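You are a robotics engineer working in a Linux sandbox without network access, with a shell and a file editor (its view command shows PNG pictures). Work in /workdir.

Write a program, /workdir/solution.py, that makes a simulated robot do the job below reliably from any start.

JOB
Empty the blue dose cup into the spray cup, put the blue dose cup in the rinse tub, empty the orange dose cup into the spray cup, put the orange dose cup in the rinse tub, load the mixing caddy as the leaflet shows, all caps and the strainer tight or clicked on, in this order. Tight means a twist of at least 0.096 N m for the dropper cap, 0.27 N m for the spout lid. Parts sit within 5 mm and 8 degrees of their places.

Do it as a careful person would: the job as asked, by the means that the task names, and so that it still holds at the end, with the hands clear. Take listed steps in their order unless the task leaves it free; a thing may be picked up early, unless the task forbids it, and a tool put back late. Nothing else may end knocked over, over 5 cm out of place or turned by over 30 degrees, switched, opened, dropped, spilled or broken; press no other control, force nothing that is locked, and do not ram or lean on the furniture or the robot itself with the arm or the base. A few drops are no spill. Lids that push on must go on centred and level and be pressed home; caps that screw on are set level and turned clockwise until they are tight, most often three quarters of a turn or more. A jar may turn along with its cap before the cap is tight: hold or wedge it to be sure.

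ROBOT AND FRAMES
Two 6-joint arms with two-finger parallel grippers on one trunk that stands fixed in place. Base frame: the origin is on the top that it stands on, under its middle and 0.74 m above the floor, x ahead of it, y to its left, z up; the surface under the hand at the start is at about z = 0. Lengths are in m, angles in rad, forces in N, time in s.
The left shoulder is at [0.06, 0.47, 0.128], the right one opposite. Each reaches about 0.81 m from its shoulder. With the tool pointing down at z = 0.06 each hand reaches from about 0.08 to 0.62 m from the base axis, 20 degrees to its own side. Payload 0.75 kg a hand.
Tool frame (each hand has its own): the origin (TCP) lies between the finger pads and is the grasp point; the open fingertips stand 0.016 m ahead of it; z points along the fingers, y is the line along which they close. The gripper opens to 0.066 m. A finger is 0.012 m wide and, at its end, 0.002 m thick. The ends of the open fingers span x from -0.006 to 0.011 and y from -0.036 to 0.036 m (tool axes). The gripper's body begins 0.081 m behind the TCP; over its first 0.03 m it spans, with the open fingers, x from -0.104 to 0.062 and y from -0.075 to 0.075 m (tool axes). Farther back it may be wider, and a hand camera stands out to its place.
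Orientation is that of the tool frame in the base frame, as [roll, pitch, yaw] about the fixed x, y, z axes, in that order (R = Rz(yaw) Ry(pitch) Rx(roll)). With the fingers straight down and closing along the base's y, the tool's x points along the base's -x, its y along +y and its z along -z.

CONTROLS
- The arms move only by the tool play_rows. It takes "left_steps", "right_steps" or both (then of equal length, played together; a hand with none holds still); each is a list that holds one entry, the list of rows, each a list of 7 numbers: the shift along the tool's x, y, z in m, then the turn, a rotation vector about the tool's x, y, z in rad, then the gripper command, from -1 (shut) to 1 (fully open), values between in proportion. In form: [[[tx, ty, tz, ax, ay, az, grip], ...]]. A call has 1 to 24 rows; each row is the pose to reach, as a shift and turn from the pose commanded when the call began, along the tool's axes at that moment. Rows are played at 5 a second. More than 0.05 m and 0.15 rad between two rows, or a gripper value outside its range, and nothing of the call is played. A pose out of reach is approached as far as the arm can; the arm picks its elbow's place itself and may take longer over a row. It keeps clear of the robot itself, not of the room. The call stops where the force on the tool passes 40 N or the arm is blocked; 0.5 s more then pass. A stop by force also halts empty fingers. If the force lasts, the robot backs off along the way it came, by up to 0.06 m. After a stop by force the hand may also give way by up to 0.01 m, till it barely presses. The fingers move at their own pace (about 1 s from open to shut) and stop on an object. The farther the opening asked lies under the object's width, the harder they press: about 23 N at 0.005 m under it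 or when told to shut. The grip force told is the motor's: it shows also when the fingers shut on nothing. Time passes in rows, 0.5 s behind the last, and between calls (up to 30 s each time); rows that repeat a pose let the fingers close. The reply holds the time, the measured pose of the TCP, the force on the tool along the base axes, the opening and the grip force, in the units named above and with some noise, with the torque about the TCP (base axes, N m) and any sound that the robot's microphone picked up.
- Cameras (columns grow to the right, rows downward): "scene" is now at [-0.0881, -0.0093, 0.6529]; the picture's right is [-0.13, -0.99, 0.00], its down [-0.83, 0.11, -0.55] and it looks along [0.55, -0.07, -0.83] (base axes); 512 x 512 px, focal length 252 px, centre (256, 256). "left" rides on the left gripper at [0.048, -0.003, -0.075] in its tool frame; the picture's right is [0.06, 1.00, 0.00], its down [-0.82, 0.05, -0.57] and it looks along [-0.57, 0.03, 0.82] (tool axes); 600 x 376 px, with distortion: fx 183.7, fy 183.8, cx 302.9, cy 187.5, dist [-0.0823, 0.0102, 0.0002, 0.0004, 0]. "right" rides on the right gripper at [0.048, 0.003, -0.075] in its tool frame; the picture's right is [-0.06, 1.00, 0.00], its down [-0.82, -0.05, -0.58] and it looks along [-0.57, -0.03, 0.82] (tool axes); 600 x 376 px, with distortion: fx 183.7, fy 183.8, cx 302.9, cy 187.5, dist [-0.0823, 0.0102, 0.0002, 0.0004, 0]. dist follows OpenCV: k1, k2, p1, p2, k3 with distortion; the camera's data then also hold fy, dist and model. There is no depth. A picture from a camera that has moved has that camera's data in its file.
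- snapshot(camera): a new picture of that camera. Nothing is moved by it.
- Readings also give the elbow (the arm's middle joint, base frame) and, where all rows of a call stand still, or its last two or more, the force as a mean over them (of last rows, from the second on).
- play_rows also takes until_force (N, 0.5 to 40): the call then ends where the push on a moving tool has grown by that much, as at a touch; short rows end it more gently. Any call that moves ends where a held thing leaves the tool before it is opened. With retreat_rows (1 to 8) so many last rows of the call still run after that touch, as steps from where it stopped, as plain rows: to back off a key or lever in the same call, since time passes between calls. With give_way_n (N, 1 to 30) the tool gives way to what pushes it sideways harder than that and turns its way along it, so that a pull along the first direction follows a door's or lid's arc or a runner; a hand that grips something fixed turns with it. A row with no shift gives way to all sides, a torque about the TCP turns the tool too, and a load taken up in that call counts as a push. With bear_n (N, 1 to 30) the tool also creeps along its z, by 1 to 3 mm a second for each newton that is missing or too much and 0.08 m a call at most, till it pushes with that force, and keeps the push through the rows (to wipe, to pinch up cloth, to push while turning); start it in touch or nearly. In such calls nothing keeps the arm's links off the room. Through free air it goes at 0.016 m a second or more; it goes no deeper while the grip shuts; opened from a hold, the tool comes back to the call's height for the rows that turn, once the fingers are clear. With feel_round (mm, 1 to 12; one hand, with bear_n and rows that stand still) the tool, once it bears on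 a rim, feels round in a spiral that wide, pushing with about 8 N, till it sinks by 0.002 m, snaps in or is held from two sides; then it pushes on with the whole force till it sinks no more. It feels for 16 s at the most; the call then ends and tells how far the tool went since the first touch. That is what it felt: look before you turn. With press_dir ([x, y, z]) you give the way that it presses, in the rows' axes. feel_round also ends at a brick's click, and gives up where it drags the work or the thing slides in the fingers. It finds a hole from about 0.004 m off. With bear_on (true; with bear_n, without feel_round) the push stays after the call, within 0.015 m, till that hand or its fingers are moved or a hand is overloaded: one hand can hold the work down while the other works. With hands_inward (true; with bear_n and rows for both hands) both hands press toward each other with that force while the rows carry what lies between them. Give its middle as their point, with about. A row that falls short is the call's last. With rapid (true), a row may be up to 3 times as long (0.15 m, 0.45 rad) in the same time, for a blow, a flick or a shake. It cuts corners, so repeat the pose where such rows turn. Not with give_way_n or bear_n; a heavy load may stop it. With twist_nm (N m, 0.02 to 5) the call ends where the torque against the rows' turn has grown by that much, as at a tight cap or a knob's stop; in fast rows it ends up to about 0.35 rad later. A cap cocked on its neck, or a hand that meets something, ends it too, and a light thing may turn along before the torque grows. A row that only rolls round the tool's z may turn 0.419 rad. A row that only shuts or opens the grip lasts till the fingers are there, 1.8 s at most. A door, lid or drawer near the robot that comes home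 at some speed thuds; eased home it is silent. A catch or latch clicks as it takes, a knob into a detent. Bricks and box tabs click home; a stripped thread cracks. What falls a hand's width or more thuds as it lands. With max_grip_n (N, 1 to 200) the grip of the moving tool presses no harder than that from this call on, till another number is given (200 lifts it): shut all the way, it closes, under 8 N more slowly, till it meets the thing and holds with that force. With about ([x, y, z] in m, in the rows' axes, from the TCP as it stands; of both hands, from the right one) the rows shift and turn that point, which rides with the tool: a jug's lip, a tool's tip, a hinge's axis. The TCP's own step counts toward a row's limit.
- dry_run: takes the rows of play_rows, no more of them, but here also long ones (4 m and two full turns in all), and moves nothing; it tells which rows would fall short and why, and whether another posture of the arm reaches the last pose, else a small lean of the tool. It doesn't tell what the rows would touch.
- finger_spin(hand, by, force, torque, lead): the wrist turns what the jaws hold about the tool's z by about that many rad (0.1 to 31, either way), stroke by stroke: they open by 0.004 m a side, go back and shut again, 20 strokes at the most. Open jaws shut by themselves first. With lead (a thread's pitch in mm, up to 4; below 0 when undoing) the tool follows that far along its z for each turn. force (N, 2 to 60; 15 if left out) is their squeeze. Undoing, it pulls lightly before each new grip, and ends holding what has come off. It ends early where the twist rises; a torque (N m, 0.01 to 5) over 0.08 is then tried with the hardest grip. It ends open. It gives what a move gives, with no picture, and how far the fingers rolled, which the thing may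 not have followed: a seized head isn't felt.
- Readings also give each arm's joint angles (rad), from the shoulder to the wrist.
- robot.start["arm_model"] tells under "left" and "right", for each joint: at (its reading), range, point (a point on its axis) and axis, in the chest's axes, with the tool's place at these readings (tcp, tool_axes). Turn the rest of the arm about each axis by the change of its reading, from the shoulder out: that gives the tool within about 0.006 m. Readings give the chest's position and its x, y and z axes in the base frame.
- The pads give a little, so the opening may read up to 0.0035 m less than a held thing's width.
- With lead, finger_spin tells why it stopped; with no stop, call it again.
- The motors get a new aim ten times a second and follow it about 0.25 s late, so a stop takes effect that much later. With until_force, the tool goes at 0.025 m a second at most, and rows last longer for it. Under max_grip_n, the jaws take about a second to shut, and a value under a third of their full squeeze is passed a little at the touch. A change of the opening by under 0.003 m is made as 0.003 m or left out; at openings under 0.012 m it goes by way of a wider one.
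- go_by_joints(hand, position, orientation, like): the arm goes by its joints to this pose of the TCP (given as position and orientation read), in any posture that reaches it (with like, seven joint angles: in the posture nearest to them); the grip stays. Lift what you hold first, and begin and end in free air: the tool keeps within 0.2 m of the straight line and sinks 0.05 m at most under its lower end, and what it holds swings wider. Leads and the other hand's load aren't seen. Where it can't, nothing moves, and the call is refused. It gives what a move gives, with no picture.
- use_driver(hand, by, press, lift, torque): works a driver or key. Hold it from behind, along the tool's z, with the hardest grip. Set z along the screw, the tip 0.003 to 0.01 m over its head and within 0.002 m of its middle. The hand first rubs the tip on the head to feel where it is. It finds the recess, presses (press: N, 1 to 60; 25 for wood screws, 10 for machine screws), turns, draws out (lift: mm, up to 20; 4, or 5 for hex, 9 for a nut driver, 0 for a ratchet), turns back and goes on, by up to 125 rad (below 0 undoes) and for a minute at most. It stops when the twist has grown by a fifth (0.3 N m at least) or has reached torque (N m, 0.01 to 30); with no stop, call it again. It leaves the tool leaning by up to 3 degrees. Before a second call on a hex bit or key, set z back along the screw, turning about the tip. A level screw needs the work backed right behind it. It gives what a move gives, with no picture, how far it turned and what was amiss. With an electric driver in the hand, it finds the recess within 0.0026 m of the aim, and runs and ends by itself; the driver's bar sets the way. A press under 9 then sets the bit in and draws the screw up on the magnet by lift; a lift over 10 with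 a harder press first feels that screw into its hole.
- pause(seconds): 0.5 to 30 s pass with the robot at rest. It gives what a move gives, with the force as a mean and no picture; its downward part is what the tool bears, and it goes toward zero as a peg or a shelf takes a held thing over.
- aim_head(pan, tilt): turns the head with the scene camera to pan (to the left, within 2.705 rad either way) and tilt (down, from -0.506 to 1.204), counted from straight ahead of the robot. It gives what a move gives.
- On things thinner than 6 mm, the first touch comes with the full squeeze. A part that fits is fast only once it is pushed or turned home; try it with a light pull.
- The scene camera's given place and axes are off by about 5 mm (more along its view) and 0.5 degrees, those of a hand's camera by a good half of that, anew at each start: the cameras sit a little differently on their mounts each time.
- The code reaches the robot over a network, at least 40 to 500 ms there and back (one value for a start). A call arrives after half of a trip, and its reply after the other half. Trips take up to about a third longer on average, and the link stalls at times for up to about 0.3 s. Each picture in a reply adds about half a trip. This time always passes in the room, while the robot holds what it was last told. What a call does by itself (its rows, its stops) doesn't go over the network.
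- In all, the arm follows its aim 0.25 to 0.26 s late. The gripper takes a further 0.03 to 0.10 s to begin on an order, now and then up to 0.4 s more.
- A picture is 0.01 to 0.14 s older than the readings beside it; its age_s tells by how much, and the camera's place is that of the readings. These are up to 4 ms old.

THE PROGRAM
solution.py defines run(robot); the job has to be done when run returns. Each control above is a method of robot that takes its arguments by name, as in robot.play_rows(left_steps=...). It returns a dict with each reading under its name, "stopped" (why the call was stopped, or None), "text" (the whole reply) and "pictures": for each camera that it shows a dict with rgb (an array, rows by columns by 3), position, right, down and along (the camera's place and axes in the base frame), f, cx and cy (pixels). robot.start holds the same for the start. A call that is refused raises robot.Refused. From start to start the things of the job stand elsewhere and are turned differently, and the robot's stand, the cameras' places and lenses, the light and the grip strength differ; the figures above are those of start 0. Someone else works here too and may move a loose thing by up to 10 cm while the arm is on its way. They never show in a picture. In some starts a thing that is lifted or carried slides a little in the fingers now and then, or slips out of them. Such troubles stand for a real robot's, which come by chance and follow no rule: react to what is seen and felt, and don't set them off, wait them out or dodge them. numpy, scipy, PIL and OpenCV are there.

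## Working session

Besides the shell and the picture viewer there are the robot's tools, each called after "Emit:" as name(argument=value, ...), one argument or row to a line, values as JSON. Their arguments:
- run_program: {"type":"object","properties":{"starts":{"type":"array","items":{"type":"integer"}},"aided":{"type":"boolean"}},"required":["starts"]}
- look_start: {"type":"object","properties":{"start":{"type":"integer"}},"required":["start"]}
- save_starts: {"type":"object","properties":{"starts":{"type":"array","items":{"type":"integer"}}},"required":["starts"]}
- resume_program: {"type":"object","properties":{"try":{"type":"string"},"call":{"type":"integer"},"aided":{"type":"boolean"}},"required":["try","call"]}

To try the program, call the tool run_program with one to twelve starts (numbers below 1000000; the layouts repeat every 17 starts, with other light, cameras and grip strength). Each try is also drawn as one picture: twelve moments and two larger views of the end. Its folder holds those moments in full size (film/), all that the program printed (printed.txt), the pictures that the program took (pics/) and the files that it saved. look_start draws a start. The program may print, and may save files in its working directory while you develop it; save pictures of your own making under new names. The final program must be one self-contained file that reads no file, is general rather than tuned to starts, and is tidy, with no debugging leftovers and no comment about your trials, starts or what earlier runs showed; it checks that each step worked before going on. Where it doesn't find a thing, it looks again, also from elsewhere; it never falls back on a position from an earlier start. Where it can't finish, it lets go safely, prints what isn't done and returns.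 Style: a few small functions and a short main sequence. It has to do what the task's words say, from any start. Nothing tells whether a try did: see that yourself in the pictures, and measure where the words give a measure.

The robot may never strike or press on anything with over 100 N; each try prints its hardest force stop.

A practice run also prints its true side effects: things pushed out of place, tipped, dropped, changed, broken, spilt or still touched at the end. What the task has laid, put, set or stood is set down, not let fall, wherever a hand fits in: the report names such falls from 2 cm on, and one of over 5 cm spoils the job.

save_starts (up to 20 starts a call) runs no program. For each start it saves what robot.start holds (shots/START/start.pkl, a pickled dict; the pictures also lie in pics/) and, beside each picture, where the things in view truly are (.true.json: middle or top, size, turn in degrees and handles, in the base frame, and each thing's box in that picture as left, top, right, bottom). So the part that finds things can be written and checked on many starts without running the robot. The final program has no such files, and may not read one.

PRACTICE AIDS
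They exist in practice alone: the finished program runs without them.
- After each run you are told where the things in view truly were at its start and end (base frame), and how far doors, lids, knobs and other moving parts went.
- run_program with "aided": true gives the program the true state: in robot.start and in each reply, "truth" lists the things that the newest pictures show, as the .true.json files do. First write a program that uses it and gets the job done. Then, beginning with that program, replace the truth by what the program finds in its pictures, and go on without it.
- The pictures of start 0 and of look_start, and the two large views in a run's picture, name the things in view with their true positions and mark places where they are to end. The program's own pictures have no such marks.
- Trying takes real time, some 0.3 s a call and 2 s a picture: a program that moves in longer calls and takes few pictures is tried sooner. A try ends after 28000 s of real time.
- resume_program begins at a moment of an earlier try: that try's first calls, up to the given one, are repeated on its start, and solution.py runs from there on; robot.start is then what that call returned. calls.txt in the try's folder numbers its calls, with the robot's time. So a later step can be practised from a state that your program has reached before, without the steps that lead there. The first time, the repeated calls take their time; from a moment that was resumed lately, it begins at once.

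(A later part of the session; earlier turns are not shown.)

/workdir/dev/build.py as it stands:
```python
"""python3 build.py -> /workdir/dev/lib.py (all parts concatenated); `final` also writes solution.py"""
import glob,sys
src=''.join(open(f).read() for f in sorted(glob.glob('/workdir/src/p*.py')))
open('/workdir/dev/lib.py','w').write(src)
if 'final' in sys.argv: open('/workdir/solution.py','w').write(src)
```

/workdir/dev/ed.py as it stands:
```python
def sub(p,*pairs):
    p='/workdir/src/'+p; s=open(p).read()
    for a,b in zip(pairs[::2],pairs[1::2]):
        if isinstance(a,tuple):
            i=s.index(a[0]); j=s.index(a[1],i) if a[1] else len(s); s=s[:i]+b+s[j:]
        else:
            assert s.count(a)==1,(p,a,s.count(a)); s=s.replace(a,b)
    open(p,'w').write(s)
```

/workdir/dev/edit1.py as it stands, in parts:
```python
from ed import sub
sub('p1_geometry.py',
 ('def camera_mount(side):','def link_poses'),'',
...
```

```bash
cd /workdir; sed -n 1,345p solution.py; grep -n "#" solution.py | grep -v "# ------"; wc solution.py; python3 -m pyflakes solution.py 2>&1 | head
```

```text
"""Pours both dose cups into the spray cup, rinses them and loads the mixing caddy.

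All things are known by their shapes and colours. One Kalman filter holds their poses together with
the errors of the arms and cameras, and each picture corrects it through the outlines that it shows.
Grips, paths and pours are chosen by trying many of them against that model.
"""
from contextlib import contextmanager, nullcontext, suppress
from dataclasses import dataclass
from functools import lru_cache
from itertools import chain, islice, product

import cv2
import numpy as np
from scipy.ndimage import gaussian_filter1d
from scipy.spatial import ConvexHull
from scipy.spatial.transform import Rotation

MM = 0.001
DEG = np.pi / 180
X, Y, Z = 0, 1, 2
UP = np.array([0.0, 0.0, 1.0])


class Trouble(Exception):
    """A step did not work."""


# ---------------------------------------------------------------- poses (4 x 4, single or stacked)

def shift(x=0.0, y=0.0, z=0.0):
    place = np.stack(np.broadcast_arrays(x, y, z), -1)
    pose = np.tile(np.eye(4), place.shape[:-1] + (1, 1))
    pose[..., :3, 3] = place
    return pose


def turn(axis, angle):
    pose = np.tile(np.eye(4), np.shape(angle) + (1, 1))
    i, j = (axis + 1) % 3, (axis + 2) % 3
    pose[..., i, i] = pose[..., j, j] = np.cos(angle)
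    pose[..., j, i], pose[..., i, j] = np.sin(angle), -np.sin(angle)
    return pose


def pose_of(place, rotation):
    pose = shift(*np.moveaxis(np.asarray(place, float), -1, 0))
    pose[..., :3, :3] = rotation
    return pose


def nudge(step):
    """The pose that a shift and a rotation vector make."""
    step = np.asarray(step, float)
    return pose_of(step[..., :3], Rotation.from_rotvec(step[..., 3:]).as_matrix())


def displaced(pose, step):
    """A pose after a shift and a turn about its own place, both in the base's axes."""
    return pose_of(pose[..., :3, 3] + step[..., :3], nudge(step)[..., :3, :3] @ pose[..., :3, :3])


def inverse(pose):
    back = np.swapaxes(pose[..., :3, :3], -1, -2)
    return pose_of(-(back @ pose[..., :3, 3:])[..., 0], back)


def gap(start, end):
    """Shift and rotation vector from one pose to another, in the axes of the first."""
    step = inverse(start) @ end
    return np.concatenate([step[..., :3, 3], Rotation.from_matrix(step[..., :3, :3]).as_rotvec()], -1)


def carry(pose, points):
    return points @ np.swapaxes(pose[..., :3, :3], -1, -2) + pose[..., None, :3, 3]


def adjoint(pose):
    """Takes a small step in the axes of this pose to the same step in the axes of its parent."""
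    rotation = pose[:3, :3]
    return np.block([[rotation, np.cross(pose[:3, 3], rotation.T).T], [np.zeros((3, 3)), rotation]])


def norm(vectors):
    return np.sqrt(np.einsum("...i,...i", vectors, vectors))


def unit(vectors):
    return vectors / (norm(vectors)[..., None] + 1e-12)


def along(place, axis, toward=(0.6, 0.64, 0.48)):
    """The pose at a place with its z along an axis and its x as near to a direction as can be."""
    axis = np.broadcast_to(unit(np.asarray(axis, float)), np.shape(place))
    side = unit(np.cross(axis, toward))
    return pose_of(place, np.stack([np.cross(side, axis), side, axis], -1))


def tilt_of(pose):
    return np.arccos(np.clip(pose[..., 2, 2], -1, 1))


def lies(pose):
    return tilt_of(pose) > 45 * DEG


def cheapest(costs):
    """The numbers of the finite costs, the lowest first."""
    return np.argsort(costs)[:np.isfinite(costs).sum()]


def grid(*axes):
    return np.stack(np.meshgrid(*axes, indexing="ij"), -1).reshape(-1, len(axes))


# ---------------------------------------------------------------- the arms' build

SHOULDERS = {"left": (0.06, 0.47, 0.128), "right": (0.06, -0.47, 0.128)}
UPPER_ARM, UPPER_BEND = np.hypot(0.06, 0.3), np.arctan2(0.06, 0.3)
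FOREARM, HAND = 0.3, 0.1997
JOINTS_LOW = np.array([-2.6, -1.7, 0.55, -2.9, 0.2, -2.95])
JOINTS_HIGH = np.array([2.6, 1.17, 3.0, 2.9, 2.14, 2.95])
OPENING = 0.066


def link_poses(q):
    """Poses of elbow, wrist and tool, seen from the shoulder."""
    q = np.moveaxis(q, -1, 0)
    elbow = turn(Z, q[0]) @ turn(Y, q[1]) @ shift(0.06, 0, 0.3) @ turn(Y, q[2])
    wrist = elbow @ shift(z=FOREARM) @ turn(Z, q[3]) @ turn(Y, q[4])
    return elbow, wrist, wrist @ turn(Z, q[5]) @ shift(z=HAND)


def joints_for(tool):
    """Joint angles, with the elbow up, for tool poses seen from the shoulder; a straight arm if too far."""
    wrist = tool[..., :3, 3] - HAND * tool[..., :3, 2]
    waist = np.arctan2(wrist[..., 1], wrist[..., 0])
    cosine = (norm(wrist) ** 2 - UPPER_ARM ** 2 - FOREARM ** 2) / (2 * UPPER_ARM * FOREARM)
    bend = np.arccos(np.clip(cosine, -1, 1))
    lean = (np.arctan2(norm(wrist[..., :2]), wrist[..., 2])
            - np.arctan2(FOREARM * np.sin(bend), UPPER_ARM + FOREARM * np.cos(bend)))
    rest = turn(Y, -lean - bend) @ turn(Z, -waist) @ tool
    return np.stack([waist, lean - UPPER_BEND, bend + UPPER_BEND, np.arctan2(rest[..., 1, 2], rest[..., 0, 2]),
                     tilt_of(rest), np.arctan2(rest[..., 2, 1], -rest[..., 2, 0])], -1)


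def gravity_loads(q):
    """How hard the arm's own weight pulls on each joint, about 1 at the most."""
    upper, fore = q[..., 1] + UPPER_BEND, q[..., 1] + q[..., 2]
    sin_roll, cos_roll, sin_pitch, cos_pitch = np.sin(q[..., 3]), np.cos(q[..., 3]), np.sin(q[..., 4]), np.cos(q[..., 4])
    hand = np.cos(fore) * cos_roll * sin_pitch + np.sin(fore) * cos_pitch
    return np.stack([0 * fore, 0.5 * np.sin(upper) + 0.4 * np.sin(fore) + 0.1 * hand,
                     0.78 * np.sin(fore) + 0.22 * hand, -np.sin(fore) * sin_roll * sin_pitch,
                     np.sin(fore) * cos_roll * cos_pitch + np.cos(fore) * sin_pitch, 0 * fore], -1)


# ---------------------------------------------------------------- shapes

GROUND, TABLE, WOOD, BLACK, GREY, SLATE, WHITE, ORANGE, BLUE, SKY, YELLOW, RED, PURPLE, CLEAR, OTHER = range(15)
EDGE = np.dtype([("point", float, 3), ("tangent", float, 3), ("outward", float, 3),
                 ("inner", int), ("outer", int), ("liquid", bool)])


def edges(point, tangent, outward, inner, outer):
    """Points of an outline with the colours on both sides."""
    found = np.zeros(len(point), EDGE)
    for field, value in zip(EDGE.names, (point, tangent, outward, inner, outer)):
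        found[field] = value
    return found


def circle(count):
    angle = np.arange(count) * 2 * np.pi / count
    return np.stack([np.cos(angle), np.sin(angle), 0 * angle], -1)


class Lathe:
    """A round shape with its foot at z = 0.

    The profile runs up the outside as (radius, height, rounding, colour from here on), in mm.
    """

    CELL, BORDER = 0.25 * MM, 0.05

    def __init__(self, *profile):
        corners = np.array([row[:2] for row in profile], float) * MM
        rings = [(*corners[0], profile[0][3], False)]
        for i, (_, _, rounding, colour) in enumerate(profile[1:-1], 1):
            before, after = unit(corners[i] - corners[i - 1]), unit(corners[i + 1] - corners[i])
            marked = colour != rings[-1][2] or (before @ after < 0.7 and rounding < 2)
            if rounding:
                start, end = corners[i] - rounding * MM * before, corners[i] + rounding * MM * after
                middle = 0.2 * (start + end) + 0.6 * corners[i]
                rings += [(*start, rings[-1][2], False), (*middle, colour, marked), (*end, colour, False)]
            else:
                rings.append((*corners[i], colour, marked))
        rings.append((*corners[-1], OTHER, False))
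        self.r, self.z, self.colours, self.marked = map(np.array, zip(*rings))
        self.radius, self.height = self.r.max(), self.z.max()
        self.middle, self.reach = UP * self.height / 2, np.hypot(self.radius, self.height / 2)
        storeys = np.linspace(0, self.height, int(self.height / 0.012) + 2)[1:-1]
        r, z = np.r_[self.r, np.interp(storeys, self.z, self.r)], np.r_[self.z, storeys]
        self.skin = (r[:, None, None] * circle(12) + z[:, None, None] * UP).reshape(-1, 3)
        tilts = np.arange(70, 110) * DEG
        heights = (np.outer(np.sin(tilts), self.r) - np.outer(np.cos(tilts), self.z - self.height / 2)).max(-1)
        self.lying_tilt, self.lying_height = tilts[heights.argmin()], heights.min()
        self.field, self.opaque = self.distance_map(), self

    def distance_map(self):
        cells = np.stack([self.r, self.z + self.BORDER], -1) / self.CELL
        size = (np.array([self.height + 2 * self.BORDER, self.radius + self.BORDER]) / self.CELL).astype(int)
        solid = cv2.fillPoly(np.zeros(size, np.uint8), [cells.round().astype(np.int32)], 1)
        return self.CELL * (cv2.distanceTransform(1 - solid, cv2.DIST_L2, 5) - cv2.distanceTransform(solid, cv2.DIST_L2, 5))

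    def distance(self, points):
        rows = np.clip((points[..., 2] + self.BORDER) / self.CELL + 0.5, 0, self.field.shape[0] - 1)
        columns = np.minimum(norm(points[..., :2]) / self.CELL + 0.5, self.field.shape[1] - 1)
        return self.field[rows.astype(int), columns.astype(int)]

    def outline(self, eye):
        """Rims, creases and side lines as an eye sees them, the hidden ones included."""
        step = unit(np.stack([np.diff(self.r), np.diff(self.z)], -1))
        radial = circle(48)
        points = self.r[:, None, None] * radial + self.z[:, None, None] * UP
        runs = step[:, :1, None] * radial + step[:, 1:, None] * UP
        normals = step[:, 1:, None] * radial - step[:, :1, None] * UP
        facing = (normals * (eye - points[:-1])).sum(-1) > 0
        convex = step[:-1, 0] * step[1:, 1] - step[:-1, 1] * step[1:, 0] > -1e-6
        below, above = facing[:-1], facing[1:]
        i, k = np.nonzero(((below != above) & convex[:, None]) | (below & above & self.marked[1:-1, None]))
        from_below = below[i, k]
        rims = edges(points[i + 1, k], np.cross(UP, radial[k]), np.where(from_below[:, None], runs[i, k], -runs[i + 1, k]),
                     self.colours[i + ~from_below], np.where(from_below & above[i, k], self.colours[i + 1], OTHER))
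        return np.concatenate([rims, self.side_lines(eye, step)])

    def facing(self, poses, eye):
        """The same poses, spun so that their x points toward the eye."""
        return along(poses[:, :3, 3], poses[:, :3, 2], eye - poses[:, :3, 3])

    def side_lines(self, eye, step):
        way = np.r_[0, np.cumsum(np.hypot(np.diff(self.r), np.diff(self.z)))]
        spots = np.arange(MM, way[-1], min(self.radius / 8, 3 * MM))
        band = np.searchsorted(way, spots) - 1
        r, z, (dr, dz) = np.interp(spots, way, self.r), np.interp(spots, way, self.z), step[band].T
        cosine = (r + dr * (eye[2] - z) / np.maximum(dz, 1e-6)) / (norm(eye[:2]) + 1e-9)
        seen = np.tile(np.nonzero((dz > 0.3) & (np.abs(cosine) < 0.97))[0], 2)
        angle = np.arctan2(eye[1], eye[0]) + np.arccos(cosine[seen]) * np.repeat([1, -1], len(seen) // 2)
        radial = np.stack([np.cos(angle), np.sin(angle), 0 * angle], -1)
        r, z, dr, dz = (value[seen, None] for value in (r, z, dr, dz))
        return edges(r * radial + z * UP, dr * radial + dz * UP, dz * radial - dr * UP, self.colours[band[seen]], OTHER)


class ClearCup(Lathe):
    """A cup of which mostly the white paint in it shows; with paint in it, it does not lie but at most leans on an edge."""

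    def __init__(self, radius, height, level):
        super().__init__((0, 0, 0, CLEAR), (radius, 0, 1, CLEAR), (radius, height, 0, CLEAR), (0, height, 0, CLEAR))
        self.opaque = Lathe((0, 0, 0, WHITE), (radius - 0.3, 0, 2, WHITE), (radius - 0.3, level, 0, WHITE), (0, level, 0, WHITE))
        self.lying_tilt, self.lying_height = 16 * DEG, self.height / 2 + 3 * MM

    def outline(self, eye):
        paint, wall = self.opaque.outline(eye), super().outline(eye)
        depth = self.opaque.height - paint["point"][:, 2]
        paint["liquid"] = depth < 1e-6
        return np.concatenate([paint[paint["liquid"] | (depth > 0.006)], wall[wall["point"][:, 2] > self.opaque.height + 0.015]])


class Capped(Lathe):
    """A jar with a cap that reaches down to a height."""

    def __init__(self, jar, cap, foot):
        rings = [ring for ring in zip(jar.r, jar.z, jar.colours) if ring[1] < foot] + [(jar.r[-2], foot, cap.colours[0])]
        rings += list(zip(cap.r, foot + cap.z, cap.colours))[1:]
        super().__init__(*((r / MM, z / MM, 0, colour) for r, z, colour in rings))
        self.jar, self.cap, self.foot = jar, cap, foot

    def outline(self, eye):
        jar, cap = self.jar.outline(eye), self.cap.outline(eye - UP * self.foot)
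        cap["point"] += UP * self.foot
        return np.concatenate([jar[jar["point"][:, Z] < self.foot], cap])


class Block:
    """A shape between two level rectangles, each given as (z, x from, x to, y from, y to) in mm."""

    def __init__(self, low, high, top=BLACK, side=BLACK, holes=(), spacing=22):
        self.corners = MM * np.array([[(x0, y0, z), (x1, y0, z), (x1, y1, z), (x0, y1, z)] for z, x0, x1, y0, y1 in (low, high)])
        points = self.corners.reshape(-1, 3)
        self.planes = np.unique(ConvexHull(points).equations.round(6) + 0.0, axis=0)
        self.middle, self.height = points.mean(0), high[0] * MM
        self.reach = norm(points - self.middle).max()
        self.top, self.side, self.holes, self.colours = top, side, holes, np.array([top])
        self.skin = self.surface_points(np.multiply(spacing, MM))
        self.opaque = self

    def surface_points(self, spacing):
        size = np.ptp(self.corners.reshape(-1, 3), axis=0)
        shares = grid(*(np.linspace(0, 1, int(count) + 2) for count in size / spacing))
        shares = shares[(shares % 1 == 0).any(-1)]
        low, high = ((1 - shares) * level[0] + shares * level[2] for level in self.corners)
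        return low + shares[:, 2:] * (high - low)

    def distance(self, points):
        distance = (self.planes[:, :3] @ points.reshape(-1, 3).T + self.planes[:, 3:]).max(0).reshape(points.shape[:-1])
        for x, y, radius, floor in self.holes:
            distance = np.maximum(distance, np.minimum(radius - norm(points[..., :2] - (x, y)), points[..., 2] - floor))
        return distance

    def facing(self, poses, eye):
        return poses

    def outline(self, eye):
        found = []
        for i in range(4):
            (low_from, high_from), (low_to, high_to) = self.corners[:, i], self.corners[:, (i + 1) % 4]
            tangent = unit(low_to - low_from)
            slope = unit(np.cross(np.cross(tangent, high_from - low_from), tangent))
            facing = np.cross(tangent, slope) @ (eye - low_from) > 0
            lines = [(high_from, high_to, np.cross(tangent, UP), self.top, self.side if facing else OTHER)]
            for start, end, outward, inner, outer in lines + [(low_from, low_to, -slope, self.side, OTHER)] * bool(facing):
                points = np.linspace(start, end, int(norm(end - start) / (6 * MM)) + 2)[1:-1]
                found.append(edges(points, tangent, outward, inner, outer))
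        for x, y, radius, _ in self.holes:
            radial = circle(32)
            found.append(edges((x, y, self.height) + radius * radial, np.cross(UP, radial), -radial, self.top, self.side))
        return np.concatenate(found)


class Tub(Block):
    """An open box."""

    def __init__(self, length, width, height, wall, colour):
        super().__init__(*levels(length, width, 0, height), colour, colour)
        self.hollow = Block(*levels(length - 2 * wall, width - 2 * wall, wall, 3 * height))

    def distance(self, points):
        return np.maximum(super().distance(points), -self.hollow.distance(points))


def levels(length, width, *heights):
    return [(z, -length / 2, length / 2, -width / 2, width / 2) for z in heights]


def dose_cup(colour):
    return Lathe((0, 0, 0, colour), (14, 0, 0.5, colour), (17.6, 44, 0, colour), (0, 44, 0, colour))

419:# Ranges of hue, saturation and brightness, in the light that gives the table TABLE_RGB.
439:# The same colours under sheen or in glaring light, where they count only against a background that is none of these.
1122:SAFE_BODY_GAP = 0.039  # a hand that would come nearer to the robot's body may be refused
  2335  14010 114830 solution.py
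python3.13: No module named pyflakes
```

```bash
cd /workdir/dev; export OMP_NUM_THREADS=1; python3 - <<'E'
from ed import sub
sub('p1_geometry.py','into the spray cup, rinses them and loads','into the spray cup, puts them in the rinse tub and loads')
E
python3 build.py final; python3 lint.py; cp ../solution.py ../bak/solution_051.py; cp -r ../src ../bak/src_051; grep -nE "open\(|pickle|truth|import |print\(" ../solution.py; md5sum ../solution.py
```

```text
unused arg facing eye
long correct 28
7:from contextlib import contextmanager, nullcontext, suppress
8:from dataclasses import dataclass
9:from functools import lru_cache
10:from itertools import chain, islice, product
12:import cv2
13:import numpy as np
14:from scipy.ndimage import gaussian_filter1d
15:from scipy.spatial import ConvexHull
16:from scipy.spatial.transform import Rotation
2334:        print(f"Giving up, as {trouble}. Not done: " + "; ".join(step[0] for step in steps))
72c2fec74108c5d4162263e50abfe7d9  ../solution.py
```

Emit:
run_program(
  starts=[128,129,130,131,132,133,134,135,136,137,138,139],
)

```text
start 128: the program ran to its end; ended at 2505 s after 1083 calls; force stops 0; side effects: none; picture: runs/051_start128/film.png
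truly, at the start (base frame, m): blue dose cup middle [0.59, 0.233, 0.022], turned -22.0 degrees; spray cup middle [0.306, 0.196, 0.049], turned -55.0 degrees; rinse tub inside top [0.332, 0.443, 0.004], turned -85.0 degrees; orange dose cup middle [0.333, 0.334, 0.03], turned -120.0 degrees; mixing caddy middle [0.326, -0.002, 0.016], turned -88.0 degrees; reducer dropper middle [0.13, -0.168, 0.074], turned -170.0 degrees; gloss dropper middle [0.333, -0.278, 0.067], turned -90.0 degrees; paint dropper middle [0.235, -0.345, 0.049], turned 10.0 degrees; dropper cap middle [0.206, 0.093, 0.01], turned -84.0 degrees; dropper cap middle [0.245, -0.195, 0.018], turned 90.0 degrees; dropper cap middle [0.441, -0.151, 0.014], turned -153.0 degrees; spout lid middle [0.405, 0.206, 0.025], turned -70.0 degrees; paint strainer middle [0.215, 0.252, 0.015], turned 1.0 degrees; dust cap middle [0.449, 0.033, 0.014], turned -54.0 degrees; polishing cloth middle [0.338, -0.524, 0.017], its own corners [[0.346, -0.533, 0.001], [0.391, -0.439, 0.001], [0.364, -0.452, 0.034], [0.264, -0.656, 0.001]], 26% lying open; cup board middle [0.329, 0.246, 0.004], turned -89.0 degrees
truly, at the end (base frame, m): blue dose cup middle [0.365, 0.446, 0.026], turned -135.0 degrees; spray cup middle [0.286, -0.002, 0.049], turned -76.0 degrees; rinse tub inside top [0.332, 0.443, 0.004], turned -85.0 degrees; orange dose cup middle [0.299, 0.44, 0.026], turned -90.0 degrees; mixing caddy middle [0.325, -0.001, 0.016], turned -88.0 degrees; reducer dropper middle [0.362, 0.08, 0.082], turned 174.0 degrees; gloss dropper middle [0.362, -0.005, 0.067], turned -63.0 degrees; paint dropper middle [0.366, -0.081, 0.057], turned 21.0 degrees; dropper cap middle [0.362, 0.08, 0.15], turned 78.0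 degrees; dropper cap middle [0.362, -0.005, 0.12], turned -32.0 degrees; dropper cap middle [0.366, -0.081, 0.099], turned -10.0 degrees; spout lid middle [0.286, -0.002, 0.097], turned -79.0 degrees; dust cap middle [0.286, -0.002, 0.114], turned -16.0 degrees; polishing cloth middle [0.338, -0.524, 0.017], its own corners [[0.346, -0.533, 0.001], [0.391, -0.439, 0.001], [0.364, -0.452, 0.034], [0.264, -0.656, 0.001]], 26% lying open; rinse tub middle [0.332, 0.443, 0.011], turned -85.0 degrees; cup board middle [0.329, 0.246, 0.004], turned -89.0 degrees

start 129: the program ran to its end; ended at 2277 s after 1039 calls; force stops 0; side effects: none; picture: runs/051_start129/film.png
truly, at the start (base frame, m): blue dose cup middle [0.439, 0.059, 0.022], turned -101.0 degrees; spray cup middle [0.243, 0.152, 0.049], turned 12.0 degrees; rinse tub inside top [0.264, 0.374, 0.004], turned -92.0 degrees; orange dose cup middle [0.109, 0.166, 0.022], turned 114.0 degrees; mixing caddy middle [0.297, -0.037, 0.016], turned -88.0 degrees; reducer dropper middle [0.368, -0.299, 0.082], turned 57.0 degrees; gloss dropper middle [0.297, -0.327, 0.067], turned -94.0 degrees; paint dropper middle [0.065, -0.313, 0.049], turned 170.0 degrees; dropper cap middle [0.206, -0.303, 0.018], turned 31.0 degrees; dropper cap middle [0.215, -0.238, 0.018], turned 86.0 degrees; dropper cap middle [0.455, 0.005, 0.01], turned -14.0 degrees; spout lid middle [0.138, 0.053, 0.017], turned 76.0 degrees; paint strainer middle [0.297, 0.281, 0.015], turned 4.0 degrees; dust cap middle [0.133, 0.234, 0.018], turned -65.0 degrees; polishing cloth middle [0.288, -0.574, 0.017], its own corners [[0.296, -0.583, 0.001], [0.341, -0.489, 0.001], [0.314, -0.502, 0.034], [0.214, -0.706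, 0.001]], 26% lying open; cup board middle [0.275, 0.21, 0.004], turned -85.0 degrees
truly, at the end (base frame, m): blue dose cup middle [0.298, 0.373, 0.026], turned 123.0 degrees; spray cup middle [0.259, -0.038, 0.049], turned 47.0 degrees; rinse tub inside top [0.264, 0.374, 0.004], turned -92.0 degrees; orange dose cup middle [0.228, 0.375, 0.026], turned 171.0 degrees; mixing caddy middle [0.297, -0.038, 0.016], turned -88.0 degrees; reducer dropper middle [0.333, 0.043, 0.082], turned 94.0 degrees; gloss dropper middle [0.334, -0.042, 0.067], turned -61.0 degrees; paint dropper middle [0.337, -0.116, 0.057], turned 137.0 degrees; dropper cap middle [0.333, 0.043, 0.15], turned -62.0 degrees; dropper cap middle [0.334, -0.042, 0.12], turned -100.0 degrees; dropper cap middle [0.337, -0.116, 0.099], turned 171.0 degrees; spout lid middle [0.259, -0.038, 0.097], turned 63.0 degrees; dust cap middle [0.259, -0.038, 0.114], turned 27.0 degrees; polishing cloth middle [0.288, -0.574, 0.017], its own corners [[0.296, -0.583, 0.001], [0.341, -0.489, 0.001], [0.314, -0.502, 0.034], [0.214, -0.706, 0.001]], 26% lying open; rinse tub middle [0.264, 0.374, 0.011], turned -92.0 degrees; bottle board middle [0.303, -0.289, 0.004], turned -94.0 degrees

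start 130: the program ran to its end; ended at 3064 s after 1181 calls; force stops 1, the hardest at 40 N; side effects: none; picture: runs/051_start130/film.png
truly, at the start (base frame, m): blue dose cup middle [0.443, 0.248, 0.03], turned 162.0 degrees; spray cup middle [0.535, 0.338, 0.041], turned -111.0 degrees; rinse tub inside top [0.28, 0.426, 0.004], turned -78.0 degrees; orange dose cup middle [0.152, 0.289, 0.022], turned 1.0 degrees; mixing caddy middle [0.34, -0.008, 0.016], turned -90.0 degrees; reducer dropper middle [0.451, -0.307, 0.082], turned 175.0 degrees; gloss dropper middle [0.329, -0.282, 0.067], turned -90.0 degrees; paint dropper middle [0.268, -0.343, 0.049], turned -97.0 degrees; dropper cap middle [0.463, -0.212, 0.015], turned 29.0 degrees; dropper cap middle [0.241, -0.199, 0.018], turned 90.0 degrees; dropper cap middle [0.392, -0.177, 0.018], turned -91.0 degrees; spout lid middle [0.274, 0.23, 0.025], turned 145.0 degrees; paint strainer middle [0.164, 0.218, 0.007], turned 154.0 degrees; dust cap middle [0.188, 0.067, 0.014], turned -157.0 degrees; polishing cloth middle [0.338, -0.524, 0.017], its own corners [[0.346, -0.533, 0.001], [0.391, -0.439, 0.001], [0.364, -0.452, 0.034], [0.264, -0.656, 0.001]], 26% lying open; rinse tub middle [0.28, 0.426, 0.011], turned -78.0 degrees
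truly, at the end (base frame, m): blue dose cup middle [0.316, 0.433, 0.026], turned -100.0 degrees; spray cup middle [0.363, -0.014, 0.049], turned -147.0 degrees; rinse tub inside top [0.28, 0.425, 0.004], turned -78.0 degrees; orange dose cup middle [0.247, 0.418, 0.026], turned 69.0 degrees; mixing caddy middle [0.402, -0.012, 0.016], turned -89.0 degrees; reducer dropper middle [0.438, 0.067, 0.082], turned 59.0 degrees; gloss dropper middle [0.439, -0.018, 0.067], turned -71.0 degrees; paint dropper middle [0.441, -0.091, 0.057], turned -78.0 degrees; dropper cap middle [0.438, 0.067, 0.15], turned -112.0 degrees; dropper cap middle [0.439, -0.018, 0.12], turned -44.0 degrees; dropper cap middle [0.441, -0.091, 0.099], turned 107.0 degrees; spout lid middle [0.363, -0.014, 0.097], turned 154.0 degrees; dust cap middle [0.363, -0.014, 0.114], turned 175.0 degrees; polishing cloth middle [0.338, -0.524, 0.017], its own corners [[0.346, -0.533, 0.001], [0.391, -0.439, 0.001], [0.364, -0.452, 0.034], [0.264, -0.656, 0.001]], 26% lying open; rinse tub middle [0.28, 0.425, 0.011], turned -78.0 degrees; cup board middle [0.324, 0.257, 0.004], turned -90.0 degrees

start 131: the program ran to its end; ended at 2689 s after 1161 calls; force stops 0; side effects: none; picture: runs/051_start131/film.png
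truly, at the start (base frame, m): blue dose cup middle [0.561, 0.27, 0.022], turned 44.0 degrees; spray cup middle [0.26, 0.204, 0.049], turned 8.0 degrees; rinse tub inside top [0.297, 0.338, 0.004], turned -109.0 degrees; orange dose cup middle [0.316, 0.089, 0.03], turned -114.0 degrees; mixing caddy middle [0.349, -0.106, 0.016], turned -88.0 degrees; reducer dropper middle [0.56, -0.352, 0.026], turned 77.0 degrees; gloss dropper middle [0.333, -0.378, 0.067], turned -90.0 degrees; paint dropper middle [0.368, -0.468, 0.049], turned -111.0 degrees; dropper cap middle [0.465, -0.439, 0.01], turned -179.0 degrees; dropper cap middle [0.245, -0.295, 0.018], turned 90.0 degrees; dropper cap middle [0.472, 0.02, 0.01], turned -132.0 degrees; spout lid middle [0.451, 0.179, 0.025], turned 41.0 degrees; paint strainer middle [0.229, 0.039, 0.007], turned 140.0 degrees; dust cap middle [0.474, -0.066, 0.014], turned -34.0 degrees; cup board middle [0.336, 0.15, 0.004], turned -90.0 degrees; rinse tub middle [0.297, 0.338, 0.011], turned -109.0 degrees
truly, at the end (base frame, m): blue dose cup middle [0.332, 0.325, 0.026], turned -101.0 degrees; spray cup middle [0.312, -0.108, 0.049], turned 34.0 degrees; rinse tub inside top [0.297, 0.338, 0.004], turned -109.0 degrees; orange dose cup middle [0.265, 0.35, 0.026], turned -10.0 degrees; mixing caddy middle [0.349, -0.106, 0.016], turned -88.0 degrees; reducer dropper middle [0.385, -0.026, 0.082], turned -110.0 degrees; gloss dropper middle [0.386, -0.111, 0.067], turned -51.0 degrees; paint dropper middle [0.39, -0.185, 0.057], turned -59.0 degrees; dropper cap middle [0.385, -0.026, 0.15], turned 74.0 degrees; dropper cap middle [0.386, -0.111, 0.12], turned -87.0 degrees; dropper cap middle [0.39, -0.185, 0.099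], turned 23.0 degrees; spout lid middle [0.312, -0.108, 0.097], turned 36.0 degrees; dust cap middle [0.312, -0.108, 0.114], turned -27.0 degrees; rinse tub middle [0.297, 0.338, 0.011], turned -109.0 degrees; bottle board middle [0.336, -0.34, 0.004], turned -90.0 degrees; polishing cloth middle [0.338, -0.624, 0.017], its own corners [[0.347, -0.633, 0.001], [0.392, -0.538, 0.001], [0.364, -0.552, 0.034], [0.264, -0.756, 0.001]], 26% lying open

start 132: the program ran to its end; ended at 2344 s after 1006 calls; force stops 0; side effects: none; picture: runs/051_start132/film.png
truly, at the start (base frame, m): blue dose cup middle [0.325, 0.273, 0.03], turned 38.0 degrees; spray cup middle [0.164, 0.168, 0.041], turned 179.0 degrees; rinse tub inside top [0.283, 0.386, 0.004], turned -83.0 degrees; orange dose cup middle [0.464, 0.099, 0.022], turned 124.0 degrees; mixing caddy middle [0.333, -0.054, 0.016], turned -88.0 degrees; reducer dropper middle [0.455, -0.495, 0.026], turned -179.0 degrees; gloss dropper middle [0.333, -0.328, 0.067], turned -90.0 degrees; paint dropper middle [0.206, -0.43, 0.049], turned 150.0 degrees; dropper cap middle [0.503, -0.32, 0.01], turned 65.0 degrees; dropper cap middle [0.245, -0.245, 0.018], turned 90.0 degrees; dropper cap middle [0.169, -0.137, 0.01], turned -106.0 degrees; spout lid middle [0.407, 0.203, 0.025], turned -5.0 degrees; paint strainer middle [0.516, 0.3, 0.007], turned 89.0 degrees; dust cap middle [0.203, -0.035, 0.014], turned -92.0 degrees; polishing cloth middle [0.338, -0.574, 0.017], its own corners [[0.346, -0.583, 0.001], [0.391, -0.489, 0.001], [0.364, -0.502, 0.034], [0.264, -0.706, 0.001]], 26% lying open; cup board middle [0.316, 0.192, 0.004], turned -91.0 degrees
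truly, at the end (base frame, m): blue dose cup middle [0.317, 0.392, 0.026], turned 30.0 degrees; spray cup middle [0.295, -0.054, 0.049], turned -147.0 degrees; rinse tub inside top [0.283, 0.386, 0.004], turned -83.0 degrees; orange dose cup middle [0.249, 0.384, 0.026], turned -44.0 degrees; mixing caddy middle [0.333, -0.054, 0.016], turned -88.0 degrees; reducer dropper middle [0.366, 0.027, 0.082], turned -50.0 degrees; gloss dropper middle [0.37, -0.057, 0.067], turned -67.0 degrees; paint dropper middle [0.374, -0.132, 0.057], turned -175.0 degrees; dropper cap middle [0.366, 0.027, 0.15], turned -77.0 degrees; dropper cap middle [0.37, -0.057, 0.12], turned -83.0 degrees; dropper cap middle [0.374, -0.132, 0.099], turned 52.0 degrees; spout lid middle [0.295, -0.054, 0.097], turned -21.0 degrees; dust cap middle [0.295, -0.054, 0.114], turned -72.0 degrees; rinse tub middle [0.283, 0.386, 0.011], turned -83.0 degrees; polishing cloth middle [0.338, -0.574, 0.017], its own corners [[0.346, -0.583, 0.001], [0.391, -0.489, 0.001], [0.364, -0.502, 0.034], [0.264, -0.706, 0.001]], 26% lying open; bottle board middle [0.336, -0.29, 0.004], turned -90.0 degrees

start 133: the program ran to its end; ended at 2421 s after 1083 calls; force stops 0; side effects: none; picture: runs/051_start133/film.png
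truly, at the start (base frame, m): blue dose cup middle [0.067, 0.088, 0.022], turned -71.0 degrees; spray cup middle [0.283, 0.134, 0.049], turned 77.0 degrees; rinse tub inside top [0.301, 0.335, 0.004], turned -79.0 degrees; orange dose cup middle [0.405, 0.12, 0.03], turned -112.0 degrees; mixing caddy middle [0.336, -0.1, 0.016], turned -90.0 degrees; reducer dropper middle [0.466, -0.168, 0.074], turned -2.0 degrees; gloss dropper middle [0.333, -0.378, 0.067], turned -90.0 degrees; paint dropper middle [0.371, -0.465, 0.049], turned 8.0 degrees; dropper cap middle [0.378, -0.264, 0.018], turned 116.0 degrees; dropper cap middle [0.245, -0.295, 0.018], turned 90.0 degrees; dropper cap middle [0.526, -0.337, 0.01], turned -4.0 degrees; spout lid middle [0.561, 0.208, 0.017], turned 1.0 degrees; paint strainer middle [0.338, 0.118, 0.015], turned 146.0 degrees; dust cap middle [0.402, 0.184, 0.022], turned 149.0 degrees; cup board middle [0.336, 0.15, 0.004], turned -90.0 degrees; rinse tub middle [0.301, 0.335, 0.011], turned -79.0 degrees
truly, at the end (base frame, m): blue dose cup middle [0.337, 0.344, 0.026], turned -68.0 degrees; spray cup middle [0.297, -0.098, 0.049], turned 29.0 degrees; rinse tub inside top [0.301, 0.335, 0.004], turned -79.0 degrees; orange dose cup middle [0.267, 0.329, 0.026], turned 149.0 degrees; mixing caddy middle [0.336, -0.1, 0.016], turned -90.0 degrees; reducer dropper middle [0.373, -0.019, 0.082], turned 24.0 degrees; gloss dropper middle [0.373, -0.104, 0.067], turned -59.0 degrees; paint dropper middle [0.373, -0.178, 0.057], turned 53.0 degrees; dropper cap middle [0.373, -0.019, 0.15], turned -59.0 degrees; dropper cap middle [0.373, -0.104, 0.12], turned -61.0 degrees; dropper cap middle [0.373, -0.178, 0.099], turned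 -131.0 degrees; spout lid middle [0.297, -0.098, 0.097], turned -18.0 degrees; dust cap middle [0.297, -0.098, 0.114], turned -145.0 degrees; rinse tub middle [0.301, 0.335, 0.011], turned -79.0 degrees; polishing cloth middle [0.338, -0.624, 0.017], its own corners [[0.347, -0.633, 0.001], [0.392, -0.538, 0.001], [0.364, -0.552, 0.034], [0.264, -0.756, 0.001]], 26% lying open; bottle board middle [0.336, -0.34, 0.004], turned -90.0 degrees

start 134: the program ran to its end; ended at 2168 s after 978 calls; force stops 0; side effects: none; picture: runs/051_start134/film.png
truly, at the start (base frame, m): blue dose cup middle [0.561, 0.317, 0.022], turned -101.0 degrees; spray cup middle [0.426, 0.199, 0.049], turned -121.0 degrees; rinse tub inside top [0.286, 0.446, 0.004], turned -104.0 degrees; orange dose cup middle [0.263, 0.282, 0.03], turned 106.0 degrees; mixing caddy middle [0.336, 0.0, 0.016], turned -90.0 degrees; reducer dropper middle [0.511, -0.364, 0.074], turned 49.0 degrees; gloss dropper middle [0.333, -0.278, 0.067], turned -90.0 degrees; paint dropper middle [0.357, -0.397, 0.049], turned 13.0 degrees; dropper cap middle [0.068, -0.228, 0.01], turned 38.0 degrees; dropper cap middle [0.245, -0.195, 0.018], turned 90.0 degrees; dropper cap middle [0.202, -0.088, 0.01], turned -158.0 degrees; spout lid middle [0.19, 0.03, 0.017], turned -171.0 degrees; paint strainer middle [0.326, 0.199, 0.015], turned 73.0 degrees; dust cap middle [0.39, 0.339, 0.022], turned 21.0 degrees; polishing cloth middle [0.338, -0.524, 0.017], its own corners [[0.346, -0.533, 0.001], [0.391, -0.439, 0.001], [0.364, -0.452, 0.034], [0.264, -0.656, 0.001]], 26% lying open; cup board middle [0.318, 0.258, 0.004], turned -84.0 degrees
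truly, at the end (base frame, m): blue dose cup middle [0.319, 0.438, 0.026], turned 151.0 degrees; spray cup middle [0.301, -0.002, 0.049], turned -127.0 degrees; rinse tub inside top [0.286, 0.446, 0.004], turned -104.0 degrees; orange dose cup middle [0.253, 0.454, 0.026], turned 151.0 degrees; mixing caddy middle [0.337, -0.001, 0.016], turned -90.0 degrees; reducer dropper middle [0.376, 0.081, 0.082], turned 99.0 degrees; gloss dropper middle [0.375, -0.004, 0.067], turned -59.0 degrees; paint dropper middle [0.376, -0.082, 0.057], turned 47.0 degrees; dropper cap middle [0.376, 0.081, 0.15], turned -2.0 degrees; dropper cap middle [0.375, -0.004, 0.12], turned -60.0 degrees; dropper cap middle [0.376, -0.082, 0.099], turned 4.0 degrees; spout lid middle [0.301, -0.002, 0.097], turned -176.0 degrees; dust cap middle [0.301, -0.002, 0.114], turned -11.0 degrees; rinse tub middle [0.286, 0.446, 0.011], turned -104.0 degrees; polishing cloth middle [0.338, -0.524, 0.017], its own corners [[0.346, -0.533, 0.001], [0.391, -0.439, 0.001], [0.364, -0.452, 0.034], [0.264, -0.656, 0.001]], 26% lying open; cup board middle [0.318, 0.258, 0.004], turned -84.0 degrees

start 135: the program ran to its end; ended at 2327 s after 1006 calls; force stops 0; side effects: none; picture: runs/051_start135/film.png
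truly, at the start (base frame, m): blue dose cup middle [0.632, 0.171, 0.022], turned -171.0 degrees; spray cup middle [0.484, 0.129, 0.045], turned -36.0 degrees; rinse tub inside top [0.282, 0.328, 0.004], turned -91.0 degrees; orange dose cup middle [0.117, 0.117, 0.022], turned 15.0 degrees; mixing caddy middle [0.326, -0.108, 0.016], turned -89.0 degrees; reducer dropper middle [0.508, -0.395, 0.074], turned -121.0 degrees; gloss dropper middle [0.333, -0.378, 0.067], turned -90.0 degrees; paint dropper middle [0.267, -0.474, 0.049], turned -34.0 degrees; dropper cap middle [0.378, -0.287, 0.018], turned -142.0 degrees; dropper cap middle [0.245, -0.295, 0.018], turned 90.0 degrees; dropper cap middle [0.443, 0.017, 0.01], turned -125.0 degrees; spout lid middle [0.28, 0.132, 0.025], turned -100.0 degrees; paint strainer middle [0.315, 0.256, 0.007], turned 30.0 degrees; dust cap middle [0.372, 0.167, 0.022], turned 62.0 degrees; cup board middle [0.336, 0.15, 0.004], turned -90.0 degrees; rinse tub middle [0.282, 0.328, 0.011], turned -91.0 degrees
truly, at the end (base frame, m): blue dose cup middle [0.317, 0.326, 0.026], turned 45.0 degrees; spray cup middle [0.289, -0.11, 0.049], turned -83.0 degrees; rinse tub inside top [0.282, 0.328, 0.004], turned -91.0 degrees; orange dose cup middle [0.247, 0.328, 0.026], turned 38.0 degrees; mixing caddy middle [0.326, -0.108, 0.016], turned -89.0 degrees; reducer dropper middle [0.363, -0.028, 0.082], turned -68.0 degrees; gloss dropper middle [0.363, -0.112, 0.067], turned -53.0 degrees; paint dropper middle [0.366, -0.187, 0.057], turned 14.0 degrees; dropper cap middle [0.363, -0.028, 0.15], turned 80.0 degrees; dropper cap middle [0.363, -0.112, 0.12], turned -72.0 degrees; dropper cap middle [0.366, -0.187, 0.099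], turned 41.0 degrees; spout lid middle [0.289, -0.11, 0.097], turned -114.0 degrees; dust cap middle [0.289, -0.11, 0.114], turned 151.0 degrees; rinse tub middle [0.282, 0.328, 0.011], turned -91.0 degrees; polishing cloth middle [0.338, -0.624, 0.017], its own corners [[0.346, -0.633, 0.001], [0.391, -0.539, 0.001], [0.364, -0.552, 0.034], [0.264, -0.756, 0.001]], 26% lying open; bottle board middle [0.336, -0.34, 0.004], turned -90.0 degrees

start 136: the program ran to its end; ended at 2408 s after 973 calls; force stops 0; side effects: none; picture: runs/051_start136/film.png
truly, at the start (base frame, m): blue dose cup middle [0.354, 0.075, 0.03], turned -21.0 degrees; spray cup middle [0.48, 0.043, 0.045], turned 119.0 degrees; rinse tub inside top [0.322, 0.35, 0.004], turned -71.0 degrees; orange dose cup middle [0.566, 0.285, 0.022], turned -128.0 degrees; mixing caddy middle [0.336, -0.1, 0.016], turned -90.0 degrees; reducer dropper middle [0.458, -0.338, 0.082], turned 135.0 degrees; gloss dropper middle [0.333, -0.378, 0.067], turned -90.0 degrees; paint dropper middle [0.266, -0.489, 0.049], turned -98.0 degrees; dropper cap middle [0.51, -0.432, 0.01], turned 20.0 degrees; dropper cap middle [0.245, -0.295, 0.018], turned 90.0 degrees; dropper cap middle [0.475, -0.137, 0.01], turned -108.0 degrees; spout lid middle [0.194, 0.203, 0.022], turned -176.0 degrees; paint strainer middle [0.234, -0.039, 0.007], turned -22.0 degrees; dust cap middle [0.565, 0.18, 0.014], turned -24.0 degrees; cup board middle [0.336, 0.15, 0.004], turned -90.0 degrees; rinse tub middle [0.322, 0.35, 0.011], turned -71.0 degrees
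truly, at the end (base frame, m): blue dose cup middle [0.356, 0.361, 0.026], turned -89.0 degrees; spray cup middle [0.298, -0.098, 0.049], turned 110.0 degrees; rinse tub inside top [0.322, 0.35, 0.004], turned -71.0 degrees; orange dose cup middle [0.291, 0.338, 0.026], turned 77.0 degrees; mixing caddy middle [0.335, -0.099, 0.016], turned -91.0 degrees; reducer dropper middle [0.374, -0.02, 0.082], turned 174.0 degrees; gloss dropper middle [0.372, -0.106, 0.067], turned -58.0 degrees; paint dropper middle [0.373, -0.179, 0.057], turned -46.0 degrees; dropper cap middle [0.374, -0.02, 0.15], turned -105.0 degrees; dropper cap middle [0.372, -0.106, 0.12], turned -71.0 degrees; dropper cap middle [0.373, -0.179, 0.099], turned 89.0 degrees; spout lid middle [0.298, -0.098, 0.097], turned -74.0 degrees; dust cap middle [0.298, -0.098, 0.114], turned -86.0 degrees; rinse tub middle [0.322, 0.35, 0.011], turned -71.0 degrees; polishing cloth middle [0.338, -0.624, 0.017], its own corners [[0.347, -0.633, 0.001], [0.392, -0.538, 0.001], [0.364, -0.552, 0.034], [0.264, -0.756, 0.001]], 26% lying open; bottle board middle [0.336, -0.34, 0.004], turned -90.0 degrees

start 137: the program ran to its end; ended at 2323 s after 1089 calls; force stops 0; side effects: none; picture: runs/051_start137/film.png
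truly, at the start (base frame, m): blue dose cup middle [0.462, 0.207, 0.022], turned 156.0 degrees; spray cup middle [0.31, 0.237, 0.049], turned 90.0 degrees; rinse tub inside top [0.25, 0.396, 0.004], turned -78.0 degrees; orange dose cup middle [0.395, 0.167, 0.03], turned -44.0 degrees; mixing caddy middle [0.288, -0.061, 0.016], turned -92.0 degrees; reducer dropper middle [0.42, -0.137, 0.074], turned 80.0 degrees; gloss dropper middle [0.283, -0.328, 0.067], turned -90.0 degrees; paint dropper middle [0.189, -0.425, 0.017], turned -169.0 degrees; dropper cap middle [0.417, -0.352, 0.015], turned -46.0 degrees; dropper cap middle [0.195, -0.245, 0.018], turned 90.0 degrees; dropper cap middle [0.408, -0.271, 0.018], turned -152.0 degrees; spout lid middle [0.102, -0.059, 0.017], turned -117.0 degrees; paint strainer middle [0.374, 0.309, 0.007], turned -61.0 degrees; dust cap middle [0.011, 0.19, 0.014], turned -40.0 degrees; polishing cloth middle [0.288, -0.574, 0.017], its own corners [[0.296, -0.583, 0.001], [0.341, -0.489, 0.001], [0.314, -0.502, 0.034], [0.214, -0.706, 0.001]], 26% lying open; cup board middle [0.286, 0.2, 0.004], turned -90.0 degrees
truly, at the end (base frame, m): blue dose cup middle [0.285, 0.404, 0.026], turned 68.0 degrees; spray cup middle [0.249, -0.059, 0.049], turned 85.0 degrees; rinse tub inside top [0.25, 0.396, 0.004], turned -78.0 degrees; orange dose cup middle [0.216, 0.39, 0.026], turned -20.0 degrees; mixing caddy middle [0.287, -0.06, 0.016], turned -92.0 degrees; reducer dropper middle [0.327, 0.021, 0.082], turned 98.0 degrees; gloss dropper middle [0.324, -0.066, 0.067], turned -70.0 degrees; paint dropper middle [0.322, -0.14, 0.057], turned -35.0 degrees; dropper cap middle [0.327, 0.021, 0.15], turned -161.0 degrees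; dropper cap middle [0.324, -0.066, 0.12], turned -96.0 degrees; dropper cap middle [0.322, -0.14, 0.099], turned 36.0 degrees; spout lid middle [0.249, -0.059, 0.097], turned -6.0 degrees; dust cap middle [0.249, -0.059, 0.114], turned 26.0 degrees; polishing cloth middle [0.288, -0.574, 0.017], its own corners [[0.296, -0.583, 0.001], [0.341, -0.489, 0.001], [0.314, -0.502, 0.034], [0.214, -0.706, 0.001]], 26% lying open; rinse tub middle [0.25, 0.396, 0.011], turned -78.0 degrees; bottle board middle [0.286, -0.29, 0.004], turned -90.0 degrees

start 138: the program ran to its end; ended at 2236 s after 944 calls; force stops 0; side effects: none; picture: runs/051_start138/film.png
truly, at the start (base frame, m): blue dose cup middle [0.054, 0.195, 0.022], turned -156.0 degrees; spray cup middle [0.468, 0.14, 0.041], turned 172.0 degrees; rinse tub inside top [0.276, 0.488, 0.004], turned -99.0 degrees; orange dose cup middle [0.222, 0.389, 0.03], turned -73.0 degrees; mixing caddy middle [0.329, 0.049, 0.016], turned -89.0 degrees; reducer dropper middle [0.53, -0.218, 0.074], turned 100.0 degrees; gloss dropper middle [0.346, -0.229, 0.067], turned -95.0 degrees; paint dropper middle [0.149, -0.335, 0.049], turned 109.0 degrees; dropper cap middle [0.562, -0.292, 0.01], turned 20.0 degrees; dropper cap middle [0.266, -0.138, 0.018], turned 85.0 degrees; dropper cap middle [0.454, -0.036, 0.01], turned 149.0 degrees; spout lid middle [0.145, -0.001, 0.017], turned 0.0 degrees; paint strainer middle [0.489, 0.303, 0.007], turned 63.0 degrees; dust cap middle [0.362, 0.37, 0.022], turned -151.0 degrees; polishing cloth middle [0.338, -0.474, 0.017], its own corners [[0.346, -0.483, 0.001], [0.391, -0.389, 0.001], [0.364, -0.402, 0.034], [0.264, -0.606, 0.001]],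 26% lying open; cup board middle [0.336, 0.3, 0.004], turned -90.0 degrees
truly, at the end (base frame, m): blue dose cup middle [0.312, 0.483, 0.026], turned -115.0 degrees; spray cup middle [0.292, 0.047, 0.049], turned 152.0 degrees; rinse tub inside top [0.276, 0.488, 0.004], turned -99.0 degrees; orange dose cup middle [0.243, 0.494, 0.026], turned -51.0 degrees; mixing caddy middle [0.33, 0.049, 0.016], turned -89.0 degrees; reducer dropper middle [0.367, 0.129, 0.082], turned -174.0 degrees; gloss dropper middle [0.369, 0.045, 0.067], turned -79.0 degrees; paint dropper middle [0.37, -0.03, 0.057], turned 107.0 degrees; dropper cap middle [0.367, 0.129, 0.15], turned -157.0 degrees; dropper cap middle [0.369, 0.045, 0.12], turned 38.0 degrees; dropper cap middle [0.37, -0.03, 0.099], turned -10.0 degrees; spout lid middle [0.292, 0.047, 0.097], turned 15.0 degrees; dust cap middle [0.292, 0.047, 0.114], turned 166.0 degrees; polishing cloth middle [0.338, -0.474, 0.017], its own corners [[0.346, -0.483, 0.001], [0.391, -0.389, 0.001], [0.364, -0.402, 0.034], [0.264, -0.606, 0.001]], 26% lying open; rinse tub middle [0.276, 0.488, 0.011], turned -99.0 degrees; cup board middle [0.336, 0.3, 0.004], turned -90.0 degrees

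start 139: the program ran to its end; ended at 2286 s after 1092 calls; force stops 0; side effects: none; picture: runs/051_start139/film.png
truly, at the start (base frame, m): blue dose cup middle [0.155, -0.057, 0.022], turned -28.0 degrees; spray cup middle [0.407, 0.3, 0.047], turned -110.0 degrees; rinse tub inside top [0.235, 0.391, 0.004], turned -108.0 degrees; orange dose cup middle [0.375, 0.162, 0.03], turned -159.0 degrees; mixing caddy middle [0.293, -0.058, 0.016], turned -89.0 degrees; reducer dropper middle [0.436, -0.394, 0.074], turned 93.0 degrees; gloss dropper middle [0.287, -0.329, 0.067], turned -88.0 degrees; paint dropper middle [0.258, -0.417, 0.049], turned 97.0 degrees; dropper cap middle [0.367, -0.232, 0.018], turned -48.0 degrees; dropper cap middle [0.197, -0.248, 0.018], turned 92.0 degrees; dropper cap middle [0.412, -0.097, 0.01], turned -30.0 degrees; spout lid middle [0.035, 0.177, 0.017], turned -90.0 degrees; paint strainer middle [0.32, 0.25, 0.015], turned 109.0 degrees; dust cap middle [0.108, 0.166, 0.014], turned -96.0 degrees; polishing cloth middle [0.288, -0.574, 0.017], its own corners [[0.296, -0.583, 0.001], [0.341, -0.489, 0.001], [0.314, -0.502, 0.034], [0.214, -0.706, 0.001]], 26% lying open; cup board middle [0.297, 0.203, 0.004], turned -94.0 degrees
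truly, at the end (base frame, m): blue dose cup middle [0.269, 0.38, 0.026], turned -53.0 degrees; spray cup middle [0.254, -0.059, 0.049], turned 124.0 degrees; rinse tub inside top [0.235, 0.391, 0.004], turned -107.0 degrees; orange dose cup middle [0.204, 0.401, 0.026], turned 170.0 degrees; mixing caddy middle [0.294, -0.058, 0.016], turned -89.0 degrees; reducer dropper middle [0.33, 0.021, 0.082], turned 141.0 degrees; gloss dropper middle [0.331, -0.064, 0.067], turned -60.0 degrees; paint dropper middle [0.331, -0.138, 0.057], turned 126.0 degrees; dropper cap middle [0.33, 0.021, 0.15], turned 156.0 degrees; dropper cap middle [0.331, -0.064, 0.12], turned -79.0 degrees; dropper cap middle [0.331, -0.138, 0.099], turned -179.0 degrees; spout lid middle [0.254, -0.059, 0.097], turned -55.0 degrees; dust cap middle [0.254, -0.059, 0.114], turned -113.0 degrees; polishing cloth middle [0.288, -0.574, 0.017], its own corners [[0.296, -0.583, 0.001], [0.341, -0.489, 0.001], [0.314, -0.502, 0.034], [0.214, -0.706, 0.001]], 26% lying open; rinse tub middle [0.235, 0.391, 0.011], turned -107.0 degrees; bottle board middle [0.289, -0.29, 0.004], turned -88.0 degrees
```

```bash
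cd /workdir/runs/051_start130; ls; cat printed.txt; head -5 calls.txt; grep -n -i "stop\|force" calls.txt | grep -v "torque" | head; ls film; ls pics | wc -l
```

```text
calls.txt
film
film.png
pics
printed.txt
solution.py
1 1.0 s go_by_joints
2 3.4 s play_rows
3 4.6 s go_by_joints
4 6.3 s play_rows
5 6.8 s snapshot
00_0s.png
01_51s.png
02_141s.png
03_268s.png
04_523s.png
05_768s.png
06_1054s.png
07_1306s.png
08_1784s.png
09_2196s.png
10_2845s.png
11_3064s.png
546
```

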